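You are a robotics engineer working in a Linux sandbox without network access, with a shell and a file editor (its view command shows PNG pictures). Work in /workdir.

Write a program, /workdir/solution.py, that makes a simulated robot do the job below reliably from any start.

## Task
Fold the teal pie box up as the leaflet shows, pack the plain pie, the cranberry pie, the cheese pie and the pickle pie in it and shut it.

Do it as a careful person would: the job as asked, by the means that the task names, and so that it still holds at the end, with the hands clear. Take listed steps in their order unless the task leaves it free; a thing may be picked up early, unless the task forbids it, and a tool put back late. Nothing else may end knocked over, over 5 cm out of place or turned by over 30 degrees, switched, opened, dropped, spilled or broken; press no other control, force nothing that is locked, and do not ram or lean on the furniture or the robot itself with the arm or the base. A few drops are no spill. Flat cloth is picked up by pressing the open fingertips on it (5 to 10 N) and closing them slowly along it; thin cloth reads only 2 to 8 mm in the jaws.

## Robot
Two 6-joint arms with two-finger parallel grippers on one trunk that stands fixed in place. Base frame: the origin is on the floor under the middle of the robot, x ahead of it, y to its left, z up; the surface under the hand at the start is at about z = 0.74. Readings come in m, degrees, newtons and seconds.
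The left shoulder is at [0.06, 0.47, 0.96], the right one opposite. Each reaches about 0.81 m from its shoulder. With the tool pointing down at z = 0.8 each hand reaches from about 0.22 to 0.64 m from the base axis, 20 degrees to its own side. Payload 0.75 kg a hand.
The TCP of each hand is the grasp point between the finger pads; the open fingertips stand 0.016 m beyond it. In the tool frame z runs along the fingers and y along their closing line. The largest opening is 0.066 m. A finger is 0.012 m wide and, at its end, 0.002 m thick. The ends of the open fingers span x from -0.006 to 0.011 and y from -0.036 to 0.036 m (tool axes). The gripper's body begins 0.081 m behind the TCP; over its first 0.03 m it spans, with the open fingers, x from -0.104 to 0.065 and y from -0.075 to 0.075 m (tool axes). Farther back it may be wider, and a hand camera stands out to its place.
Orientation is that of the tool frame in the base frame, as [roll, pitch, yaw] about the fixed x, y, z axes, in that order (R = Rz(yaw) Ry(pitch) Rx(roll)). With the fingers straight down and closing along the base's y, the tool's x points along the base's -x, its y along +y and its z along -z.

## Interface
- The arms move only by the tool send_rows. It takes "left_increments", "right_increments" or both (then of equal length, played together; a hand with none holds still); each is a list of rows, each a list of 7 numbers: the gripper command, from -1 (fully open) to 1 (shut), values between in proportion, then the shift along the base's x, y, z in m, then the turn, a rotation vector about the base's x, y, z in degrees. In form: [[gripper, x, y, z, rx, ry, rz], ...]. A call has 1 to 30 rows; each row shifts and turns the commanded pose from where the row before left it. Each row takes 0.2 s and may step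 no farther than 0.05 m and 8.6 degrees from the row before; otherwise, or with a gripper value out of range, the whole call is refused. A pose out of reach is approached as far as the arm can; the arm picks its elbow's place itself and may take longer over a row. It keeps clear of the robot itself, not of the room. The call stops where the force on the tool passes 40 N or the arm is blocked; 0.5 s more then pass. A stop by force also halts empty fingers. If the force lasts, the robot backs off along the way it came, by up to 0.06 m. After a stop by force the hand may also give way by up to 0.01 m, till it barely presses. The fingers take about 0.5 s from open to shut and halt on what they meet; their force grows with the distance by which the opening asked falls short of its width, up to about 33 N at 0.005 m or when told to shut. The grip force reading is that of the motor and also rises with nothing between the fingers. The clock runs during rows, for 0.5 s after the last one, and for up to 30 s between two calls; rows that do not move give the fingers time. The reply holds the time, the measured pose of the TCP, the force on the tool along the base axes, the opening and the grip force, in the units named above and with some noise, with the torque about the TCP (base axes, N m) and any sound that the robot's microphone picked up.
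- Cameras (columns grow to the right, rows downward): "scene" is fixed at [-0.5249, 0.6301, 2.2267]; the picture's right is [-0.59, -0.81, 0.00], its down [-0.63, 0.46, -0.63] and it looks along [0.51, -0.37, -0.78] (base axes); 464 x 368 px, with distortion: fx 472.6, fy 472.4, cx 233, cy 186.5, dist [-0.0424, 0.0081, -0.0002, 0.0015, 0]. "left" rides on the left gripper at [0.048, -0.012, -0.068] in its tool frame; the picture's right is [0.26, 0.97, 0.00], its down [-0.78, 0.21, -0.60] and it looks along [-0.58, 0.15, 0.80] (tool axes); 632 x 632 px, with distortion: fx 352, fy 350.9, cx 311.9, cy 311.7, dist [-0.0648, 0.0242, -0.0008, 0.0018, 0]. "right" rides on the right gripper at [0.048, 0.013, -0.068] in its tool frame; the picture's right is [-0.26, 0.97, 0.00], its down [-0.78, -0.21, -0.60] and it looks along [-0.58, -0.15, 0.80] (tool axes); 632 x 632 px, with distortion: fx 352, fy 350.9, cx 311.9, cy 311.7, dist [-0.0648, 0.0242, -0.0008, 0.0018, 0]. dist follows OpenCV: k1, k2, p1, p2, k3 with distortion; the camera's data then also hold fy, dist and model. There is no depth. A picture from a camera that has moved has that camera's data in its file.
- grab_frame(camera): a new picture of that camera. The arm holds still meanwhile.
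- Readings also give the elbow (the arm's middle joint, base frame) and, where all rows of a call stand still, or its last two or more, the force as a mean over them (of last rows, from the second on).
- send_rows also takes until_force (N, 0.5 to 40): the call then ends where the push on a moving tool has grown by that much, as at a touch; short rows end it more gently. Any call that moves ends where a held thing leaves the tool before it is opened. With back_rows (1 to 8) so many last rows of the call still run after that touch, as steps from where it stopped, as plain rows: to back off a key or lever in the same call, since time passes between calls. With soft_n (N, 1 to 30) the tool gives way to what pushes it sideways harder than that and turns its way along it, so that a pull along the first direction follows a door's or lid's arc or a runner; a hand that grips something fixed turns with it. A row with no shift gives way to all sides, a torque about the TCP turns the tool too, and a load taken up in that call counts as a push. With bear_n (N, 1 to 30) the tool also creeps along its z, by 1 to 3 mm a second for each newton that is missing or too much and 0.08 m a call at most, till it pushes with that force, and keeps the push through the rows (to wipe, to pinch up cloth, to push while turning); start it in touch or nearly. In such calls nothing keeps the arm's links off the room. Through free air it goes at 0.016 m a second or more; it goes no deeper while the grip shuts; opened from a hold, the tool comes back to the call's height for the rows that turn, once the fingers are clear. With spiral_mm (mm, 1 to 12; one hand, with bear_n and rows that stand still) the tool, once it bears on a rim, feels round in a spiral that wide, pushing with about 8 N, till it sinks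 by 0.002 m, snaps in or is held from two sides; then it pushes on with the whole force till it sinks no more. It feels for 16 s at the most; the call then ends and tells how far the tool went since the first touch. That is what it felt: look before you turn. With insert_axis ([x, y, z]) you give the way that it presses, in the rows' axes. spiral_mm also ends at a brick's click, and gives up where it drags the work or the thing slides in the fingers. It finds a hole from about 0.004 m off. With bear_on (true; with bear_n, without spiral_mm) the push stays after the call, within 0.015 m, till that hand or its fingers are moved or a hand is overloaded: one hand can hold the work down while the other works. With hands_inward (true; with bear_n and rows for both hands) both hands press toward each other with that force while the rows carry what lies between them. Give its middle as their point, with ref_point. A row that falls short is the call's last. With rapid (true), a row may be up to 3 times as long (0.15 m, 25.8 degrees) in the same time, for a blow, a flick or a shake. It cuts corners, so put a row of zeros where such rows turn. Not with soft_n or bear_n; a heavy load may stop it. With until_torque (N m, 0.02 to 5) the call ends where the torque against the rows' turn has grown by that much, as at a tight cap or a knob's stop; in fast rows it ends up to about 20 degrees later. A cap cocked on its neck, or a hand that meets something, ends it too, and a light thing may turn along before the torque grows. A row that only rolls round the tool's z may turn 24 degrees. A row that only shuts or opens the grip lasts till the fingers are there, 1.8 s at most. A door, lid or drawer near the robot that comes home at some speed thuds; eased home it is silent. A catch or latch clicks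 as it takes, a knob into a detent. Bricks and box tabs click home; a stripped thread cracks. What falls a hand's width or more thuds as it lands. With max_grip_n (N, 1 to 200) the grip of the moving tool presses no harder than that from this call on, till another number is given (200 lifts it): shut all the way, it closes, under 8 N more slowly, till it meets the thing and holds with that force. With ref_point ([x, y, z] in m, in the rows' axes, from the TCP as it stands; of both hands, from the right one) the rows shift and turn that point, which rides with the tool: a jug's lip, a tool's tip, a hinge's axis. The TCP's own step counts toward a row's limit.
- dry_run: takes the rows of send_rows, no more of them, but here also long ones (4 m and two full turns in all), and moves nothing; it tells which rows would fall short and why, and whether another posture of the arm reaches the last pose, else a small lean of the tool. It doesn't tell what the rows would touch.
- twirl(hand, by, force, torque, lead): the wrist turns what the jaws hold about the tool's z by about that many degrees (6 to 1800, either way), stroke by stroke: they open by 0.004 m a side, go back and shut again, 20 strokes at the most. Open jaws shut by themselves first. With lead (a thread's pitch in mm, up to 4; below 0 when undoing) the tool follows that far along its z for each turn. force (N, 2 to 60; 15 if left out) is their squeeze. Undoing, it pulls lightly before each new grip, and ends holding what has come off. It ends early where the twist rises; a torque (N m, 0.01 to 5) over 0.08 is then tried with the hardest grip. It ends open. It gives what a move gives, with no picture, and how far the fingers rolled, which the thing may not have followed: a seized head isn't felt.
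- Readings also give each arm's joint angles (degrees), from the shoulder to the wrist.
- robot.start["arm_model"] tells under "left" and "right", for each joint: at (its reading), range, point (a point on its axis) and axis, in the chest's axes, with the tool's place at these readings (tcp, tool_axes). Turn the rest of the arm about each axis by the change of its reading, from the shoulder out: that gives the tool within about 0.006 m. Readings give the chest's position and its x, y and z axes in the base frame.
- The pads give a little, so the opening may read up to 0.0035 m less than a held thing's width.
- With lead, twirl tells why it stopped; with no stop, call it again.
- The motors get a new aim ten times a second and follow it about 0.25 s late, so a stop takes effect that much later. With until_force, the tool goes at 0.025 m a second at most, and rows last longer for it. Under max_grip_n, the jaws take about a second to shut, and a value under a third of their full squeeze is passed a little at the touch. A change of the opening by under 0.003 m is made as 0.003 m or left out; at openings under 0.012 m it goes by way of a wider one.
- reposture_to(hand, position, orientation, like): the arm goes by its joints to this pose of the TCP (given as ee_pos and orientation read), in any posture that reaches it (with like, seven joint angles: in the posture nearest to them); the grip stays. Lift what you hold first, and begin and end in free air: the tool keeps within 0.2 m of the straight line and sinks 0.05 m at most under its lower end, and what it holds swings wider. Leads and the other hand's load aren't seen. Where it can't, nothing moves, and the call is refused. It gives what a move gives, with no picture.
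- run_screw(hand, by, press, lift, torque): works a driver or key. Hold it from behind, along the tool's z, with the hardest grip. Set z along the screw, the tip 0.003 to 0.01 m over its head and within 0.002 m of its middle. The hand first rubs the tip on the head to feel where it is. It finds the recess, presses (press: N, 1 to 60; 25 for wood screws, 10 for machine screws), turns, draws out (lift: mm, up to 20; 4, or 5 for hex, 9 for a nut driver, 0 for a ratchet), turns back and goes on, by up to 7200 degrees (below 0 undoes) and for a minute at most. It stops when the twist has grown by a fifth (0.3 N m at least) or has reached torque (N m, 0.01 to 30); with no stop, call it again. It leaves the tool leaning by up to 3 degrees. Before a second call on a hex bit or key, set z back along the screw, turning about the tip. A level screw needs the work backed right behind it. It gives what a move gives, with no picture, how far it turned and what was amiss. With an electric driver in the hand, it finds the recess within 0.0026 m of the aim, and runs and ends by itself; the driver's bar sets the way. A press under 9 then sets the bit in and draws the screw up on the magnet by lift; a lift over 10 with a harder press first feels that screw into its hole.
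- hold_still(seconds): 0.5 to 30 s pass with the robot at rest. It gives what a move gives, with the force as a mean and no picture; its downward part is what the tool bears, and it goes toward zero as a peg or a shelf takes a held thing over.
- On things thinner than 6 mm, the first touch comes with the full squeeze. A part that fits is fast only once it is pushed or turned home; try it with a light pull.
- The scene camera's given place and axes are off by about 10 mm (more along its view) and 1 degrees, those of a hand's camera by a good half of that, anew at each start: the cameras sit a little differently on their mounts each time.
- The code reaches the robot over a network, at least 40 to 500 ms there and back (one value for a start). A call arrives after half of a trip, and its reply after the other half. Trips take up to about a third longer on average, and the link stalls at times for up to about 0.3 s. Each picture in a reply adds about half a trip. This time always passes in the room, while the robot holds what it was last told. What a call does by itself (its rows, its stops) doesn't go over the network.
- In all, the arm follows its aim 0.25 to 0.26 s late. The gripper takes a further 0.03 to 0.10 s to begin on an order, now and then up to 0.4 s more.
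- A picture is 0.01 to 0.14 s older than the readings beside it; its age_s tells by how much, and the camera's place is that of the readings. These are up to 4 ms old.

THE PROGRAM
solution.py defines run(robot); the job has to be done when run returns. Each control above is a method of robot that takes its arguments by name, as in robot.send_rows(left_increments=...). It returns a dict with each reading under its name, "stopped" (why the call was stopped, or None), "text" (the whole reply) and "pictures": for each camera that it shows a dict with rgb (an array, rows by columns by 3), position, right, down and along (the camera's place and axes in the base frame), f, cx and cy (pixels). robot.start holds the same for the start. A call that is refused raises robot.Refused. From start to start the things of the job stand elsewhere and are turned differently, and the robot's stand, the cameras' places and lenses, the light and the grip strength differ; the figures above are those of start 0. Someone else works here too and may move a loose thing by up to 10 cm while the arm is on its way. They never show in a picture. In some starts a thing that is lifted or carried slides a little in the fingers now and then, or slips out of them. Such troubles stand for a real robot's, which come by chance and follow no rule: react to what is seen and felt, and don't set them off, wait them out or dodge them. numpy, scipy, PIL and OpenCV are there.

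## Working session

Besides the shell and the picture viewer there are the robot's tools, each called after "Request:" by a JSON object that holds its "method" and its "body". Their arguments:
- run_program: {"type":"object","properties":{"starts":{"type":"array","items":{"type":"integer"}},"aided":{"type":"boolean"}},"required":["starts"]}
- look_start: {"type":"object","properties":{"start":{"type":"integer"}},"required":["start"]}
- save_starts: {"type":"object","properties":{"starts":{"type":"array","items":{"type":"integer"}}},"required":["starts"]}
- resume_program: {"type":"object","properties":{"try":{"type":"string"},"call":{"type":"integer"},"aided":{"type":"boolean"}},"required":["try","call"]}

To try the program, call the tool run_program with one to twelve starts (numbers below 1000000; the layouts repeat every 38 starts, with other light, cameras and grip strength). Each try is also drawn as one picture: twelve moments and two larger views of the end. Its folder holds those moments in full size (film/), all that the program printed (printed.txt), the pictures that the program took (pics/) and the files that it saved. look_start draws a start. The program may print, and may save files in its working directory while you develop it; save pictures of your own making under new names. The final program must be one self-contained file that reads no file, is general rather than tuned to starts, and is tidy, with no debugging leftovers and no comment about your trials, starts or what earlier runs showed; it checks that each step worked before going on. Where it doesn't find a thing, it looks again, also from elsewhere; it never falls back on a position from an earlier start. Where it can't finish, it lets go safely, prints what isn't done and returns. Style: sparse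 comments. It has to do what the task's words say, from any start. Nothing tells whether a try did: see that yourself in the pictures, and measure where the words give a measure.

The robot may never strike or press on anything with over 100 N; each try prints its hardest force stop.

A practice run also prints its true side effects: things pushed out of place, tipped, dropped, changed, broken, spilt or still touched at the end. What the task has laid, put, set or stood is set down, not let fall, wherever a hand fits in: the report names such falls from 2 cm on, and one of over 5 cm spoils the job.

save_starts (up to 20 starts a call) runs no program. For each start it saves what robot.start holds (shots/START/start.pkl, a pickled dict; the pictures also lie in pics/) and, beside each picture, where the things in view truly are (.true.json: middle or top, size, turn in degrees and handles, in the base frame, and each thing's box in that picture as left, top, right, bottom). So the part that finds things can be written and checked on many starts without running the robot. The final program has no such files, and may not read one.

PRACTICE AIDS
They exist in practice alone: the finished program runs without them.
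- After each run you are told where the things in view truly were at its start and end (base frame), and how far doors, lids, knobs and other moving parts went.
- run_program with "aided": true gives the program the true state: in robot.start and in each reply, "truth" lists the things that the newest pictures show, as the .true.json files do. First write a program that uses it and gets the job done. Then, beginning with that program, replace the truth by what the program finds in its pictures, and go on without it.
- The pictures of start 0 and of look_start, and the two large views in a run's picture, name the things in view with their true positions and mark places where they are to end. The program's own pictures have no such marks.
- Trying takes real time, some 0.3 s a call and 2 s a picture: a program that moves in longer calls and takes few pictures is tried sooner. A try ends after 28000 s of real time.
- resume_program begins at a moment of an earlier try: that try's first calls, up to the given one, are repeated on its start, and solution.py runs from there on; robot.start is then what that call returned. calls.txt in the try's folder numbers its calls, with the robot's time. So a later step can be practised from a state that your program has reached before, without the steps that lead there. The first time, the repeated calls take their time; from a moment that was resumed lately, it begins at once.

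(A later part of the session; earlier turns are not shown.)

Request:
{"method": "run_program", "body": {"starts": [55,60,113,93,98,44,47,48,50,51,52,54], "aided": true}}

```text
start 55: the program ran to its end; ended at 2174 s after 653 calls; force stops 0; side effects: none; picture: runs/080_start55/film.png
truly, at the start (base frame, m): teal pie box middle [0.479, 0.143, 0.741], turned 9.0 degrees; plain pie middle [0.433, -0.188, 0.76], turned 137.0 degrees; teal pie box inside top [0.478, 0.144, 0.743], turned 9.0 degrees; cranberry pie middle [0.369, -0.127, 0.76], turned 177.0 degrees; cheese pie middle [0.372, -0.252, 0.76], turned -143.0 degrees; pickle pie middle [0.308, -0.191, 0.76], turned -103.0 degrees; teal pie box left side middle [0.371, 0.126, 0.741], turned to 0.0 degrees (shut 90.0, open 0.0); teal pie box left front ear middle [0.389, 0.011, 0.741], turned to -0.0 degrees (shut 90.0, open 0.0); teal pie box left back ear middle [0.353, 0.238, 0.741], turned to 0.0 degrees (shut 90.0, open 0.0); teal pie box front wall middle [0.496, 0.03, 0.741], turned to -0.0 degrees (shut 90.0, open 0.0); teal pie box wall top middle [0.5, 0.004, 0.741], turned to 0.0 degrees (shut 90.0, open 0.0); teal pie box inner wall middle [0.504, -0.021, 0.741], turned to 0.0 degrees (shut 90.0, open 0.0); teal pie box back wall middle [0.461, 0.256, 0.741], turned to -0.0 degrees (shut 90.0, open 0.0); teal pie box right side middle [0.586, 0.16, 0.741], turned to 0.0 degrees (shut 90.0, open 0.0); pie tray middle [0.37, -0.19, 0.744], turned 137.0 degrees; teal pie box right front ear middle [0.604, 0.044, 0.741], turned to -0.0 degrees (shut 90.0, open 0.0)
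truly, at the end (base frame, m): 
truly, parts that move: teal pie box left side turns from 90 (shut) to 0 (open) degrees: 0 at the start, 0 to 151.5 on the way, 89.6 at the end; teal pie box left front ear turns from 90 (shut) to 0 (open) degrees: -0 at the start, -48.6 to 139.4 on the way, 89.6 at the end; teal pie box left back ear turns from 90 (shut) to 0 (open) degrees: 0 at the start, -48.6 to 137.3 on the way, 89.4 at the end; teal pie box front wall turns from 90 (shut) to 0 (open) degrees: -0 at the start, -1.3 to 90.8 on the way, 89.5 at the end; teal pie box wall top turns from 90 (shut) to 0 (open) degrees: 0 at the start, 0 to 98 on the way, 79.5 at the end; teal pie box inner wall turns from 90 (shut) to 0 (open) degrees: 0 at the start, 0 to 109.4 on the way, 99.5 at the end; teal pie box back wall turns from 90 (shut) to 0 (open) degrees: -0 at the start, -0.2 to 90.6 on the way, 87.5 at the end; teal pie box right side turns from 90 (shut) to 0 (open) degrees: 0 at the start, 0 to 159.1 on the way, 89.8 at the end

start 60: the program ran to its end; ended at 89 s after 41 calls; force stops 0; side effects: none; picture: runs/080_start60/film.png
truly, at the start (base frame, m): teal pie box middle [0.369, 0.179, 0.741], turned 159.0 degrees; plain pie middle [0.257, -0.305, 0.76], turned -51.0 degrees; teal pie box inside top [0.368, 0.178, 0.743], turned 159.0 degrees; cranberry pie middle [0.312, -0.373, 0.76], turned -11.0 degrees; cheese pie middle [0.326, -0.25, 0.76], turned 29.0 degrees; pickle pie middle [0.381, -0.318, 0.76], turned 69.0 degrees; teal pie box lid middle [0.287, -0.029, 0.741], turned to 0.0 degrees (shut 90.0, open 0.0); teal pie box back wall middle [0.327, 0.073, 0.741], turned to -0.0 degrees (shut 90.0, open 0.0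); teal pie box right lid wing middle [0.193, 0.005, 0.741], turned to 0.0 degrees (shut 90.0, open 0.0); teal pie box left lid wing middle [0.378, -0.068, 0.741], turned to 0.0 degrees (shut 90.0, open 0.0); teal pie box lid flap middle [0.249, -0.126, 0.741], turned to 0.0 degrees (shut 90.0, open 0.0); teal pie box right back ear middle [0.226, 0.113, 0.741], turned to 0.0 degrees (shut 90.0, open 0.0); teal pie box left back ear middle [0.428, 0.034, 0.741], turned to 0.0 degrees (shut 90.0, open 0.0); teal pie box right side middle [0.267, 0.219, 0.741], turned to 0.0 degrees (shut 90.0, open 0.0); teal pie box left side middle [0.47, 0.139, 0.741], turned to 0.0 degrees (shut 90.0, open 0.0); pie tray middle [0.319, -0.312, 0.744], turned -51.0 degrees
truly, at the end (base frame, m): teal pie box middle [0.369, 0.179, 0.741], turned 159.0 degrees; plain pie middle [0.257, -0.305, 0.76], turned -51.0 degrees; teal pie box inside top [0.368, 0.178, 0.743], turned 159.0 degrees; cranberry pie middle [0.312, -0.373, 0.76], turned -11.0 degrees; cheese pie middle [0.326, -0.25, 0.76], turned 29.0 degrees; pickle pie middle [0.381, -0.318, 0.76], turned 69.0 degrees; teal pie box inner wall middle [0.429, 0.334, 0.741], turned to 0.0 degrees (shut 90.0, open 0.0); pie tray middle [0.319, -0.312, 0.744], turned -51.0 degrees; teal pie box wall top middle [0.42, 0.31, 0.741], turned to -0.0 degrees (shut 90.0, open 0.0); teal pie box front wall middle [0.41, 0.286, 0.741], turned to -0.0 degrees (shut 90.0, open 0.0); teal pie box right side middle [0.267, 0.219, 0.741], turned to 0.0 degrees (shut 90.0, open 0.0)
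truly, parts that move: teal pie box lid turns from 90 (shut) to 0 (open) degrees: 0 at the start, 0 to 0 on the way, 0 at the end; teal pie box back wall turns from 90 (shut) to 0 (open) degrees: -0 at the start, -0 to -0 on the way, -0 at the end; teal pie box right lid wing turns from 90 (shut) to 0 (open) degrees: 0 at the start, 0 to 0 on the way, 0 at the end; teal pie box left lid wing turns from 90 (shut) to 0 (open) degrees: 0 at the start, 0 to 0 on the way, 0 at the end; teal pie box lid flap turns from 90 (shut) to 0 (open) degrees: 0 at the start, 0 to 0 on the way, 0 at the end; teal pie box right back ear turns from 90 (shut) to 0 (open) degrees: 0 at the start, 0 to 0 on the way, 0 at the end; teal pie box left back ear turns from 90 (shut) to 0 (open) degrees: 0 at the start, 0 to 0 on the way, 0 at the end; teal pie box right side turns from 90 (shut) to 0 (open) degrees: 0 at the start, 0 to 0 on the way, 0 at the end

start 113: the program ran to its end; ended at 1834 s after 559 calls; force stops 0; side effects: none; picture: runs/080_start113/film.png
truly, at the start (base frame, m): teal pie box middle [0.455, 0.035, 0.741], turned -4.0 degrees; plain pie middle [0.478, -0.328, 0.76], turned 91.0 degrees; teal pie box inside top [0.456, 0.037, 0.743], turned -4.0 degrees; cranberry pie middle [0.477, -0.24, 0.76], turned 131.0 degrees; cheese pie middle [0.39, -0.33, 0.76], turned 171.0 degrees; pickle pie middle [0.389, -0.242, 0.76], turned -149.0 degrees; pie tray middle [0.433, -0.285, 0.744], turned 91.0 degrees; teal pie box left side middle [0.346, 0.042, 0.741], turned to 0.0 degrees (shut 90.0, open 0.0); teal pie box left front ear middle [0.339, -0.075, 0.741], turned to -0.0 degrees (shut 90.0, open 0.0); teal pie box left back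 ear middle [0.354, 0.155, 0.741], turned to 0.0 degrees (shut 90.0, open 0.0); teal pie box inner wall middle [0.445, -0.13, 0.741], turned to 0.0 degrees (shut 90.0, open 0.0); teal pie box wall top middle [0.446, -0.105, 0.741], turned to 0.0 degrees (shut 90.0, open 0.0); teal pie box front wall middle [0.448, -0.079, 0.741], turned to -0.0 degrees (shut 90.0, open 0.0); teal pie box back wall middle [0.463, 0.149, 0.741], turned to -0.0 degrees (shut 90.0, open 0.0); teal pie box left lid wing middle [0.371, 0.267, 0.741], turned to 0.0 degrees (shut 90.0, open 0.0); teal pie box right front ear middle [0.557, -0.089, 0.741], turned to -0.0 degrees (shut 90.0, open 0.0)
truly, at the end (base frame, m): pie tray middle [0.433, -0.285, 0.744], turned 91.0 degrees
truly, parts that move: teal pie box left side turns from 90 (shut) to 0 (open) degrees: 0 at the start, 0 to 154.8 on the way, 89.4 at the end; teal pie box left front ear turns from 90 (shut) to 0 (open) degrees: -0 at the start, -59.8 to 140.5 on the way, 89.6 at the end; teal pie box left back ear turns from 90 (shut) to 0 (open) degrees: 0 at the start, -59.8 to 136.6 on the way, 89.5 at the end; teal pie box inner wall turns from 90 (shut) to 0 (open) degrees: 0 at the start, 0 to 109 on the way, 99.3 at the end; teal pie box wall top turns from 90 (shut) to 0 (open) degrees: 0 at the start, 0 to 98.5 on the way, 79.6 at the end; teal pie box front wall turns from 90 (shut) to 0 (open) degrees: -0 at the start, -1.3 to 91.7 on the way, 89.5 at the end; teal pie box back wall turns from 90 (shut) to 0 (open) degrees: -0 at the start, -0.3 to 90.6 on the way, 89.5 at the end; teal pie box left lid wing turns from 90 (shut) to 0 (open) degrees: 0 at the start, 0 to 165.4 on the way, 99.2 at the end

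start 93: the program ran to its end; ended at 1851 s after 596 calls; force stops 0; side effects: none; picture: runs/080_start93/film.png
truly, at the start (base frame, m): teal pie box middle [0.479, 0.143, 0.741], turned 9.0 degrees; plain pie middle [0.433, -0.188, 0.76], turned 137.0 degrees; teal pie box inside top [0.478, 0.144, 0.743], turned 9.0 degrees; cranberry pie middle [0.369, -0.127, 0.76], turned 177.0 degrees; cheese pie middle [0.372, -0.252, 0.76], turned -143.0 degrees; pickle pie middle [0.308, -0.191, 0.76], turned -103.0 degrees; pie tray middle [0.37, -0.19, 0.744], turned 137.0 degrees; teal pie box left side middle [0.371, 0.126, 0.741], turned to 0.0 degrees (shut 90.0, open 0.0); teal pie box left back ear middle [0.353, 0.238, 0.741], turned to 0.0 degrees (shut 90.0, open 0.0); teal pie box left front ear middle [0.389, 0.011, 0.741], turned to -0.0 degrees (shut 90.0, open 0.0); teal pie box front wall middle [0.496, 0.03, 0.741], turned to -0.0 degrees (shut 90.0, open 0.0); teal pie box back wall middle [0.461, 0.256, 0.741], turned to -0.0 degrees (shut 90.0, open 0.0); teal pie box wall top middle [0.5, 0.004, 0.741], turned to 0.0 degrees (shut 90.0, open 0.0); teal pie box inner wall middle [0.504, -0.021, 0.741], turned to 0.0 degrees (shut 90.0, open 0.0); teal pie box left lid wing middle [0.345, 0.351, 0.741], turned to 0.0 degrees (shut 90.0, open 0.0); teal pie box right side middle [0.586, 0.16, 0.741], turned to 0.0 degrees (shut 90.0, open 0.0)
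truly, at the end (base frame, m): 
truly, parts that move: teal pie box left side turns from 90 (shut) to 0 (open) degrees: 0 at the start, 0 to 150.7 on the way, 89.5 at the end; teal pie box left back ear turns from 90 (shut) to 0 (open) degrees: 0 at the start, -45.6 to 134.9 on the way, 89.4 at the end; teal pie box left front ear turns from 90 (shut) to 0 (open) degrees: -0 at the start, -45.6 to 141 on the way, 89.6 at the end; teal pie box front wall turns from 90 (shut) to 0 (open) degrees: -0 at the start, -0 to 91.7 on the way, 89.5 at the end; teal pie box back wall turns from 90 (shut) to 0 (open) degrees: -0 at the start, -0.2 to 90.6 on the way, 87.8 at the end; teal pie box wall top turns from 90 (shut) to 0 (open) degrees: 0 at the start, 0 to 98.3 on the way, 79.6 at the end; teal pie box inner wall turns from 90 (shut) to 0 (open) degrees: 0 at the start, 0 to 108.7 on the way, 99.3 at the end; teal pie box left lid wing turns from 90 (shut) to 0 (open) degrees: 0 at the start, 0 to 164 on the way, 98.2 at the end

start 98: the program ran to its end; ended at 2315 s after 709 calls; force stops 3, the hardest at 41 N; side effects: none; picture: runs/080_start98/film.png
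truly, at the start (base frame, m): teal pie box middle [0.369, 0.179, 0.741], turned 159.0 degrees; plain pie middle [0.257, -0.305, 0.76], turned -51.0 degrees; teal pie box inside top [0.368, 0.178, 0.743], turned 159.0 degrees; cranberry pie middle [0.312, -0.373, 0.76], turned -11.0 degrees; cheese pie middle [0.326, -0.25, 0.76], turned 29.0 degrees; pickle pie middle [0.381, -0.318, 0.76], turned 69.0 degrees; teal pie box lid middle [0.287, -0.029, 0.741], turned to 0.0 degrees (shut 90.0, open 0.0); teal pie box back wall middle [0.327, 0.073, 0.741], turned to -0.0 degrees (shut 90.0, open 0.0); teal pie box right lid wing middle [0.193, 0.005, 0.741], turned to 0.0 degrees (shut 90.0, open 0.0); teal pie box left lid wing middle [0.378, -0.068, 0.741], turned to 0.0 degrees (shut 90.0, open 0.0); teal pie box right back ear middle [0.226, 0.113, 0.741], turned to 0.0 degrees (shut 90.0, open 0.0); teal pie box lid flap middle [0.249, -0.126, 0.741], turned to 0.0 degrees (shut 90.0, open 0.0); teal pie box left back ear middle [0.428, 0.034, 0.741], turned to 0.0 degrees (shut 90.0, open 0.0); pie tray middle [0.319, -0.312, 0.744], turned -51.0 degrees; teal pie box right side middle [0.267, 0.219, 0.741], turned to 0.0 degrees (shut 90.0, open 0.0); teal pie box left side middle [0.47, 0.139, 0.741], turned to 0.0 degrees (shut 90.0, open 0.0)
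truly, at the end (base frame, m): pie tray middle [0.319, -0.312, 0.744], turned -51.0 degrees
truly, parts that move: teal pie box lid turns from 90 (shut) to 0 (open) degrees: 0 at the start, 0 to 94 on the way, 93.8 at the end; teal pie box back wall turns from 90 (shut) to 0 (open) degrees: -0 at the start, -0.3 to 90.6 on the way, 88.4 at the end; teal pie box right lid wing turns from 90 (shut) to 0 (open) degrees: 0 at the start, 0 to 166.5 on the way, 95.3 at the end; teal pie box left lid wing turns from 90 (shut) to 0 (open) degrees: 0 at the start, 0 to 164.6 on the way, 98.7 at the end; teal pie box right back ear turns from 90 (shut) to 0 (open) degrees: 0 at the start, -35.5 to 140.1 on the way, 90.1 at the end; teal pie box lid flap turns from 90 (shut) to 0 (open) degrees: 0 at the start, -0.9 to 119.4 on the way, 86.1 at the end; teal pie box left back ear turns from 90 (shut) to 0 (open) degrees: 0 at the start, -33.6 to 130.8 on the way, 89.4 at the end; teal pie box right side turns from 90 (shut) to 0 (open) degrees: 0 at the start, 0 to 148.2 on the way, 89.5 at the end

start 44: the program ran to its end; ended at 2275 s after 723 calls; force stops 0; side effects: none; picture: runs/080_start44/film.png
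truly, at the start (base frame, m): teal pie box middle [0.478, 0.069, 0.741], turned -24.0 degrees; plain pie middle [0.489, -0.232, 0.76], turned -122.0 degrees; teal pie box inside top [0.479, 0.071, 0.743], turned -24.0 degrees; cranberry pie middle [0.442, -0.307, 0.76], turned -82.0 degrees; cheese pie middle [0.563, -0.279, 0.76], turned -42.0 degrees; pickle pie middle [0.516, -0.354, 0.76], turned -2.0 degrees; teal pie box left front ear middle [0.331, 0.008, 0.741], turned to -0.0 degrees (shut 90.0, open 0.0); teal pie box left side middle [0.379, 0.114, 0.741], turned to 0.0 degrees (shut 90.0, open 0.0); pie tray middle [0.502, -0.293, 0.744], turned -122.0 degrees; teal pie box front wall middle [0.431, -0.035, 0.741], turned to -0.0 degrees (shut 90.0, open 0.0); teal pie box wall top middle [0.421, -0.058, 0.741], turned to 0.0 degrees (shut 90.0, open 0.0); teal pie box inner wall middle [0.41, -0.082, 0.741], turned to 0.0 degrees (shut 90.0, open 0.0); teal pie box left back ear middle [0.425, 0.218, 0.741], turned to 0.0 degrees (shut 90.0, open 0.0); teal pie box right front ear middle [0.53, -0.082, 0.741], turned to -0.0 degrees (shut 90.0, open 0.0); teal pie box back wall middle [0.525, 0.174, 0.741], turned to -0.0 degrees (shut 90.0, open 0.0); teal pie box right side middle [0.578, 0.025, 0.741], turned to 0.0 degrees (shut 90.0, open 0.0)
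truly, at the end (base frame, m): pie tray middle [0.502, -0.293, 0.744], turned -122.0 degrees
truly, parts that move: teal pie box left front ear turns from 90 (shut) to 0 (open) degrees: -0 at the start, -38.5 to 136.3 on the way, 89.6 at the end; teal pie box left side turns from 90 (shut) to 0 (open) degrees: 0 at the start, 0 to 149 on the way, 89.4 at the end; teal pie box front wall turns from 90 (shut) to 0 (open) degrees: -0 at the start, -0 to 93.1 on the way, 89.5 at the end; teal pie box wall top turns from 90 (shut) to 0 (open) degrees: 0 at the start, 0 to 97.7 on the way, 79.4 at the end; teal pie box inner wall turns from 90 (shut) to 0 (open) degrees: 0 at the start, 0 to 109.8 on the way, 99.5 at the end; teal pie box left back ear turns from 90 (shut) to 0 (open) degrees: 0 at the start, -38.5 to 135.3 on the way, 89.5 at the end; teal pie box right front ear turns from 90 (shut) to 0 (open) degrees: -0 at the start, -38.4 to 128.3 on the way, 89.9 at the end; teal pie box back wall turns from 90 (shut) to 0 (open) degrees: -0 at the start, -0.4 to 90.6 on the way, 89.6 at the end

start 47: the program ran to its end; ended at 1820 s after 624 calls; force stops 1, the hardest at 41 N; side effects: none; picture: runs/080_start47/film.png
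truly, at the start (base frame, m): teal pie box middle [0.398, 0.137, 0.741], turned 20.0 degrees; plain pie middle [0.489, -0.261, 0.76], turned 102.0 degrees; teal pie box inside top [0.397, 0.138, 0.743], turned 20.0 degrees; cranberry pie middle [0.472, -0.175, 0.76], turned 142.0 degrees; cheese pie middle [0.403, -0.278, 0.76], turned -178.0 degrees; pickle pie middle [0.385, -0.192, 0.76], turned -138.0 degrees; teal pie box left side middle [0.296, 0.099, 0.741], turned to 0.0 degrees (shut 90.0, open 0.0); teal pie box left front ear middle [0.336, -0.011, 0.741], turned to -0.0 degrees (shut 90.0, open 0.0); teal pie box front wall middle [0.438, 0.03, 0.741], turned to -0.0 degrees (shut 90.0, open 0.0); teal pie box wall top middle [0.447, 0.005, 0.741], turned to -0.0 degrees (shut 90.0, open 0.0); teal pie box inner wall middle [0.456, -0.018, 0.741], turned to 0.0 degrees (shut 90.0, open 0.0); teal pie box left back ear middle [0.256, 0.205, 0.741], turned to 0.0 degrees (shut 90.0, open 0.0); teal pie box back wall middle [0.358, 0.244, 0.741], turned to -0.0 degrees (shut 90.0, open 0.0); teal pie box right side middle [0.5, 0.175, 0.741], turned to 0.0 degrees (shut 90.0, open 0.0); pie tray middle [0.437, -0.227, 0.744], turned 102.0 degrees; teal pie box right front ear middle [0.541, 0.065, 0.741], turned to -0.0 degrees (shut 90.0, open 0.0)
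truly, at the end (base frame, m): pie tray middle [0.437, -0.227, 0.744], turned 102.0 degrees
truly, parts that move: teal pie box left side turns from 90 (shut) to 0 (open) degrees: 0 at the start, 0 to 148.4 on the way, 89.4 at the end; teal pie box left front ear turns from 90 (shut) to 0 (open) degrees: -0 at the start, -36.1 to 141.6 on the way, 89.6 at the end; teal pie box front wall turns from 90 (shut) to 0 (open) degrees: -0 at the start, -0.4 to 92.7 on the way, 89.5 at the end; teal pie box wall top turns from 90 (shut) to 0 (open) degrees: -0 at the start, -0 to 97.7 on the way, 79.1 at the end; teal pie box inner wall turns from 90 (shut) to 0 (open) degrees: 0 at the start, 0 to 108.2 on the way, 99.8 at the end; teal pie box left back ear turns from 90 (shut) to 0 (open) degrees: 0 at the start, -20.9 to 138.7 on the way, 89.5 at the end; teal pie box back wall turns from 90 (shut) to 0 (open) degrees: -0 at the start, -0.3 to 90.6 on the way, 89.7 at the end; teal pie box right side turns from 90 (shut) to 0 (open) degrees: 0 at the start, 0 to 149.4 on the way, 89.4 at the end

start 48: the program ran to its end; ended at 1711 s after 562 calls; force stops 0; side effects: none; picture: runs/080_start48/film.png
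truly, at the start (base frame, m): teal pie box middle [0.394, 0.15, 0.741], turned 37.0 degrees; plain pie middle [0.312, -0.317, 0.76], turned -13.0 degrees; teal pie box inside top [0.393, 0.151, 0.743], turned 37.0 degrees; cranberry pie middle [0.397, -0.337, 0.76], turned 27.0 degrees; cheese pie middle [0.331, -0.231, 0.76], turned 67.0 degrees; pickle pie middle [0.417, -0.251, 0.76], turned 107.0 degrees; teal pie box left side middle [0.306, 0.084, 0.741], turned to 0.0 degrees (shut 90.0, open 0.0); teal pie box left front ear middle [0.377, -0.009, 0.741], turned to -0.0 degrees (shut 90.0, open 0.0); teal pie box front wall middle [0.462, 0.058, 0.741], turned to -0.0 degrees (shut 90.0, open 0.0); teal pie box wall top middle [0.478, 0.037, 0.741], turned to -0.0 degrees (shut 90.0, open 0.0); teal pie box left back ear middle [0.238, 0.175, 0.741], turned to 0.0 degrees (shut 90.0, open 0.0); teal pie box inner wall middle [0.493, 0.017, 0.741], turned to 0.0 degrees (shut 90.0, open 0.0); pie tray middle [0.364, -0.284, 0.744], turned -13.0 degrees; teal pie box back wall middle [0.325, 0.241, 0.741], turned to -0.0 degrees (shut 90.0, open 0.0); teal pie box right side middle [0.481, 0.215, 0.741], turned to 0.0 degrees (shut 90.0, open 0.0); teal pie box right front ear middle [0.551, 0.122, 0.741], turned to -0.0 degrees (shut 90.0, open 0.0)
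truly, at the end (base frame, m): pie tray middle [0.364, -0.284, 0.744], turned -13.0 degrees
truly, parts that move: teal pie box left side turns from 90 (shut) to 0 (open) degrees: 0 at the start, 0 to 150.8 on the way, 89.4 at the end; teal pie box left front ear turns from 90 (shut) to 0 (open) degrees: -0 at the start, -45.7 to 138.4 on the way, 89.6 at the end; teal pie box front wall turns from 90 (shut) to 0 (open) degrees: -0 at the start, -1.1 to 90.9 on the way, 89.5 at the end; teal pie box wall top turns from 90 (shut) to 0 (open) degrees: -0 at the start, -0 to 98 on the way, 79.4 at the end; teal pie box left back ear turns from 90 (shut) to 0 (open) degrees: 0 at the start, -45.7 to 137.6 on the way, 89.5 at the end; teal pie box inner wall turns from 90 (shut) to 0 (open) degrees: 0 at the start, 0 to 109.9 on the way, 99.5 at the end; teal pie box back wall turns from 90 (shut) to 0 (open) degrees: -0 at the start, -0 to 90.6 on the way, 89.9 at the end; teal pie box right side turns from 90 (shut) to 0 (open) degrees: 0 at the start, 0 to 152.8 on the way, 89.4 at the end

start 50: the program ran to its end; ended at 1959 s after 627 calls; force stops 0; side effects: none; picture: runs/080_start50/film.png
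truly, at the start (base frame, m): teal pie box middle [0.431, 0.066, 0.741], turned 9.0 degrees; plain pie middle [0.34, -0.254, 0.76], turned -92.0 degrees; teal pie box inside top [0.43, 0.067, 0.743], turned 9.0 degrees; cranberry pie middle [0.337, -0.342, 0.76], turned -52.0 degrees; cheese pie middle [0.428, -0.257, 0.76], turned -12.0 degrees; pickle pie middle [0.425, -0.345, 0.76], turned 28.0 degrees; teal pie box left side middle [0.323, 0.049, 0.741], turned to 0.0 degrees (shut 90.0, open 0.0); teal pie box left front ear middle [0.341, -0.067, 0.741], turned to -0.0 degrees (shut 90.0, open 0.0); teal pie box front wall middle [0.448, -0.047, 0.741], turned to -0.0 degrees (shut 90.0, open 0.0); teal pie box wall top middle [0.453, -0.073, 0.741], turned to -0.0 degrees (shut 90.0, open 0.0); teal pie box inner wall middle [0.456, -0.098, 0.741], turned to 0.0 degrees (shut 90.0, open 0.0); pie tray middle [0.383, -0.299, 0.744], turned -92.0 degrees; teal pie box left back ear middle [0.305, 0.161, 0.741], turned to 0.0 degrees (shut 90.0, open 0.0); teal pie box back wall middle [0.413, 0.179, 0.741], turned to -0.0 degrees (shut 90.0, open 0.0); teal pie box right side middle [0.538, 0.083, 0.741], turned to 0.0 degrees (shut 90.0, open 0.0); teal pie box right front ear middle [0.557, -0.033, 0.741], turned to -0.0 degrees (shut 90.0, open 0.0)
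truly, at the end (base frame, m): teal pie box inside top [0.343, -0.009, 0.743], turned 0.0 degrees; pie tray middle [0.383, -0.299, 0.744], turned -92.0 degrees
truly, parts that move: teal pie box left side turns from 90 (shut) to 0 (open) degrees: 0 at the start, 0 to 146.6 on the way, 89.4 at the end; teal pie box left front ear turns from 90 (shut) to 0 (open) degrees: -0 at the start, -27.9 to 136 on the way, 89.6 at the end; teal pie box front wall turns from 90 (shut) to 0 (open) degrees: -0 at the start, -0 to 93 on the way, 89.5 at the end; teal pie box wall top turns from 90 (shut) to 0 (open) degrees: -0 at the start, -0 to 98.3 on the way, 79.6 at the end; teal pie box inner wall turns from 90 (shut) to 0 (open) degrees: 0 at the start, 0 to 109.1 on the way, 99.3 at the end; teal pie box left back ear turns from 90 (shut) to 0 (open) degrees: 0 at the start, -27.9 to 135.3 on the way, 89.5 at the end; teal pie box back wall turns from 90 (shut) to 0 (open) degrees: -0 at the start, -0.3 to 90.6 on the way, 89.7 at the end; teal pie box right side turns from 90 (shut) to 0 (open) degrees: 0 at the start, 0 to 147.7 on the way, 89.4 at the end

start 51: the program ran to its end; ended at 1730 s after 589 calls; force stops 0; side effects: none; picture: runs/080_start51/film.png
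truly, at the start (base frame, m): teal pie box middle [0.326, 0.171, 0.741], turned -14.0 degrees; plain pie middle [0.502, -0.214, 0.76], turned 119.0 degrees; teal pie box inside top [0.326, 0.173, 0.743], turned -14.0 degrees; cranberry pie middle [0.46, -0.137, 0.76], turned 159.0 degrees; cheese pie middle [0.425, -0.256, 0.76], turned -161.0 degrees; pickle pie middle [0.383, -0.179, 0.76], turned -121.0 degrees; teal pie box front wall middle [0.298, 0.06, 0.741], turned to -0.0 degrees (shut 90.0, open 0.0); teal pie box wall top middle [0.291, 0.035, 0.741], turned to -0.0 degrees (shut 90.0, open 0.0); teal pie box right front ear middle [0.403, 0.031, 0.741], turned to -0.0 degrees (shut 90.0, open 0.0); teal pie box inner wall middle [0.285, 0.011, 0.741], turned to 0.0 degrees (shut 90.0, open 0.0); teal pie box right side middle [0.432, 0.144, 0.741], turned to 0.0 degrees (shut 90.0, open 0.0); pie tray middle [0.442, -0.197, 0.744], turned 119.0 degrees; teal pie box left front ear middle [0.191, 0.085, 0.741], turned to -0.0 degrees (shut 90.0, open 0.0); teal pie box left side middle [0.22, 0.198, 0.741], turned to 0.0 degrees (shut 90.0, open 0.0); teal pie box back wall middle [0.354, 0.282, 0.741], turned to -0.0 degrees (shut 90.0, open 0.0); teal pie box right back ear middle [0.46, 0.254, 0.741], turned to 0.0 degrees (shut 90.0, open 0.0)
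truly, at the end (base frame, m): teal pie box inside top [0.342, 0.014, 0.743], turned -1.0 degrees
truly, parts that move: teal pie box front wall turns from 90 (shut) to 0 (open) degrees: -0 at the start, -1.6 to 90.8 on the way, 89.5 at the end; teal pie box wall top turns from 90 (shut) to 0 (open) degrees: -0 at the start, -0 to 98.4 on the way, 79.7 at the end; teal pie box right front ear turns from 90 (shut) to 0 (open) degrees: -0 at the start, -72 to 135.9 on the way, 89.6 at the end; teal pie box inner wall turns from 90 (shut) to 0 (open) degrees: 0 at the start, 0 to 109.3 on the way, 99.3 at the end; teal pie box right side turns from 90 (shut) to 0 (open) degrees: 0 at the start, 0 to 158.6 on the way, 89.3 at the end; teal pie box left front ear turns from 90 (shut) to 0 (open) degrees: -0 at the start, -54.9 to 142.1 on the way, 89.6 at the end; teal pie box left side turns from 90 (shut) to 0 (open) degrees: 0 at the start, 0 to 153.3 on the way, 89.3 at the end; teal pie box back wall turns from 90 (shut) to 0 (open) degrees: -0 at the start, -1.7 to 90.6 on the way, 89.5 at the end

start 52: the program ran to its end; ended at 2066 s after 623 calls; force stops 0; side effects: none; picture: runs/080_start52/film.png
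truly, at the start (base frame, m): teal pie box middle [0.433, 0.189, 0.741], turned 14.0 degrees; plain pie middle [0.459, -0.246, 0.76], turned 91.0 degrees; teal pie box inside top [0.432, 0.191, 0.743], turned 14.0 degrees; cranberry pie middle [0.458, -0.158, 0.76], turned 131.0 degrees; cheese pie middle [0.371, -0.248, 0.76], turned 171.0 degrees; pickle pie middle [0.37, -0.16, 0.76], turned -149.0 degrees; teal pie box left front ear middle [0.354, 0.05, 0.741], turned to -0.0 degrees (shut 90.0, open 0.0); teal pie box left side middle [0.326, 0.164, 0.741], turned to 0.0 degrees (shut 90.0, open 0.0); teal pie box front wall middle [0.459, 0.078, 0.741], turned to -0.0 degrees (shut 90.0, open 0.0); teal pie box wall top middle [0.465, 0.053, 0.741], turned to -0.0 degrees (shut 90.0, open 0.0); teal pie box inner wall middle [0.471, 0.028, 0.741], turned to 0.0 degrees (shut 90.0, open 0.0); teal pie box left back ear middle [0.3, 0.274, 0.741], turned to 0.0 degrees (shut 90.0, open 0.0); teal pie box back wall middle [0.406, 0.3, 0.741], turned to -0.0 degrees (shut 90.0, open 0.0); pie tray middle [0.415, -0.203, 0.744], turned 91.0 degrees; teal pie box right front ear middle [0.566, 0.101, 0.741], turned to -0.0 degrees (shut 90.0, open 0.0); teal pie box right side middle [0.539, 0.215, 0.741], turned to 0.0 degrees (shut 90.0, open 0.0)
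truly, at the end (base frame, m): 
truly, parts that move: teal pie box left front ear turns from 90 (shut) to 0 (open) degrees: -0 at the start, -56.9 to 141.8 on the way, 89.6 at the end; teal pie box left side turns from 90 (shut) to 0 (open) degrees: 0 at the start, 0 to 153.9 on the way, 89.4 at the end; teal pie box front wall turns from 90 (shut) to 0 (open) degrees: -0 at the start, -4.5 to 91.6 on the way, 89.5 at the end; teal pie box wall top turns from 90 (shut) to 0 (open) degrees: -0 at the start, -0 to 98.5 on the way, 79.6 at the end; teal pie box inner wall turns from 90 (shut) to 0 (open) degrees: 0 at the start, 0 to 109.6 on the way, 99.4 at the end; teal pie box left back ear turns from 90 (shut) to 0 (open) degrees: 0 at the start, -56.9 to 137.5 on the way, 89.5 at the end; teal pie box back wall turns from 90 (shut) to 0 (open) degrees: -0 at the start, -1.8 to 90.6 on the way, 89.7 at the end; teal pie box right front ear turns from 90 (shut) to 0 (open) degrees: -0 at the start, -18.5 to 134.6 on the way, 89.6 at the end

start 54: the program ran to its end; ended at 1789 s after 590 calls; force stops 0; side effects: none; picture: runs/080_start54/film.png
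truly, at the start (base frame, m): teal pie box middle [0.362, 0.138, 0.741], turned -20.0 degrees; plain pie middle [0.232, -0.24, 0.76], turned -8.0 degrees; teal pie box inside top [0.363, 0.139, 0.743], turned -20.0 degrees; cranberry pie middle [0.319, -0.252, 0.76], turned 32.0 degrees; cheese pie middle [0.244, -0.153, 0.76], turned 72.0 degrees; pickle pie middle [0.331, -0.165, 0.76], turned 112.0 degrees; teal pie box front wall middle [0.323, 0.031, 0.741], turned to -0.0 degrees (shut 90.0, open 0.0); teal pie box wall top middle [0.314, 0.006, 0.741], turned to -0.0 degrees (shut 90.0, open 0.0); teal pie box inner wall middle [0.305, -0.018, 0.741], turned to 0.0 degrees (shut 90.0, open 0.0); teal pie box right front ear middle [0.424, -0.01, 0.741], turned to -0.0 degrees (shut 90.0, open 0.0); teal pie box right side middle [0.465, 0.1, 0.741], turned to 0.0 degrees (shut 90.0, open 0.0); teal pie box left front ear middle [0.219, 0.066, 0.741], turned to -0.0 degrees (shut 90.0, open 0.0); teal pie box left side middle [0.26, 0.176, 0.741], turned to 0.0 degrees (shut 90.0, open 0.0); pie tray middle [0.281, -0.202, 0.744], turned -8.0 degrees; teal pie box back wall middle [0.402, 0.245, 0.741], turned to -0.0 degrees (shut 90.0, open 0.0); teal pie box right back ear middle [0.504, 0.207, 0.741], turned to 0.0 degrees (shut 90.0, open 0.0)
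truly, at the end (base frame, m): 
truly, parts that move: teal pie box front wall turns from 90 (shut) to 0 (open) degrees: -0 at the start, -5.2 to 90.9 on the way, 89.5 at the end; teal pie box wall top turns from 90 (shut) to 0 (open) degrees: -0 at the start, -0 to 98.5 on the way, 79.5 at the end; teal pie box inner wall turns from 90 (shut) to 0 (open) degrees: 0 at the start, 0 to 109.6 on the way, 99.4 at the end; teal pie box right front ear turns from 90 (shut) to 0 (open) degrees: -0 at the start, -59 to 132.6 on the way, 89.6 at the end; teal pie box right side turns from 90 (shut) to 0 (open) degrees: 0 at the start, 0 to 155.5 on the way, 89.4 at the end; teal pie box left front ear turns from 90 (shut) to 0 (open) degrees: -0 at the start, -59.9 to 139.4 on the way, 89.6 at the end; teal pie box left side turns from 90 (shut) to 0 (open) degrees: 0 at the start, 0 to 154.8 on the way, 89.4 at the end; teal pie box back wall turns from 90 (shut) to 0 (open) degrees: -0 at the start, -0.8 to 90.6 on the way, 89.3 at the end
```

```bash
cd /workdir; for s in 55 60 113 93 98 44 47 48 50 51 52 54; do echo "== $s"; python3 dev/p.py 80 $s | grep -E "RECOVER|FAILED|DONE|not doing|not done"; done; echo; python3 dev/p.py 80 60 | tail -40
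```

```text
== 55
648 DONE
== 60
34 FAILED finding the things Astray('the right arm is not doing as it was told')
== 113
556 DONE
== 93
593 DONE
== 98
173 RECOVER Astray: stopped in row 2 (left hand): the force on the tool passed its limit at 41 N 
189 RECOVER Astray: stopped in row 2 (left hand): the force on the tool passed its limit at 40 N 
210 RECOVER Astray: stopped in row 2 (left hand): the force on the tool passed its limit at 40 N 
394 RECOVER Astray: stopped in row 25 (left hand): the arm was blocked
704 DONE
== 44
718 DONE
== 47
312 RECOVER Astray: stopped in row 4 (left hand): the force on the tool passed its limit at 41 N 
619 DONE
== 48
559 DONE
== 50
623 DONE
== 51
478 RECOVER Astray: the plain pie is not where it was
585 DONE
== 52
522 RECOVER Astray: the cranberry pie is not where it was
619 DONE
== 54
587 DONE

#### 080_start60
34 FAILED finding the things Astray('the right arm is not doing as it was told')
41 END box=369,179,159 real 84
```

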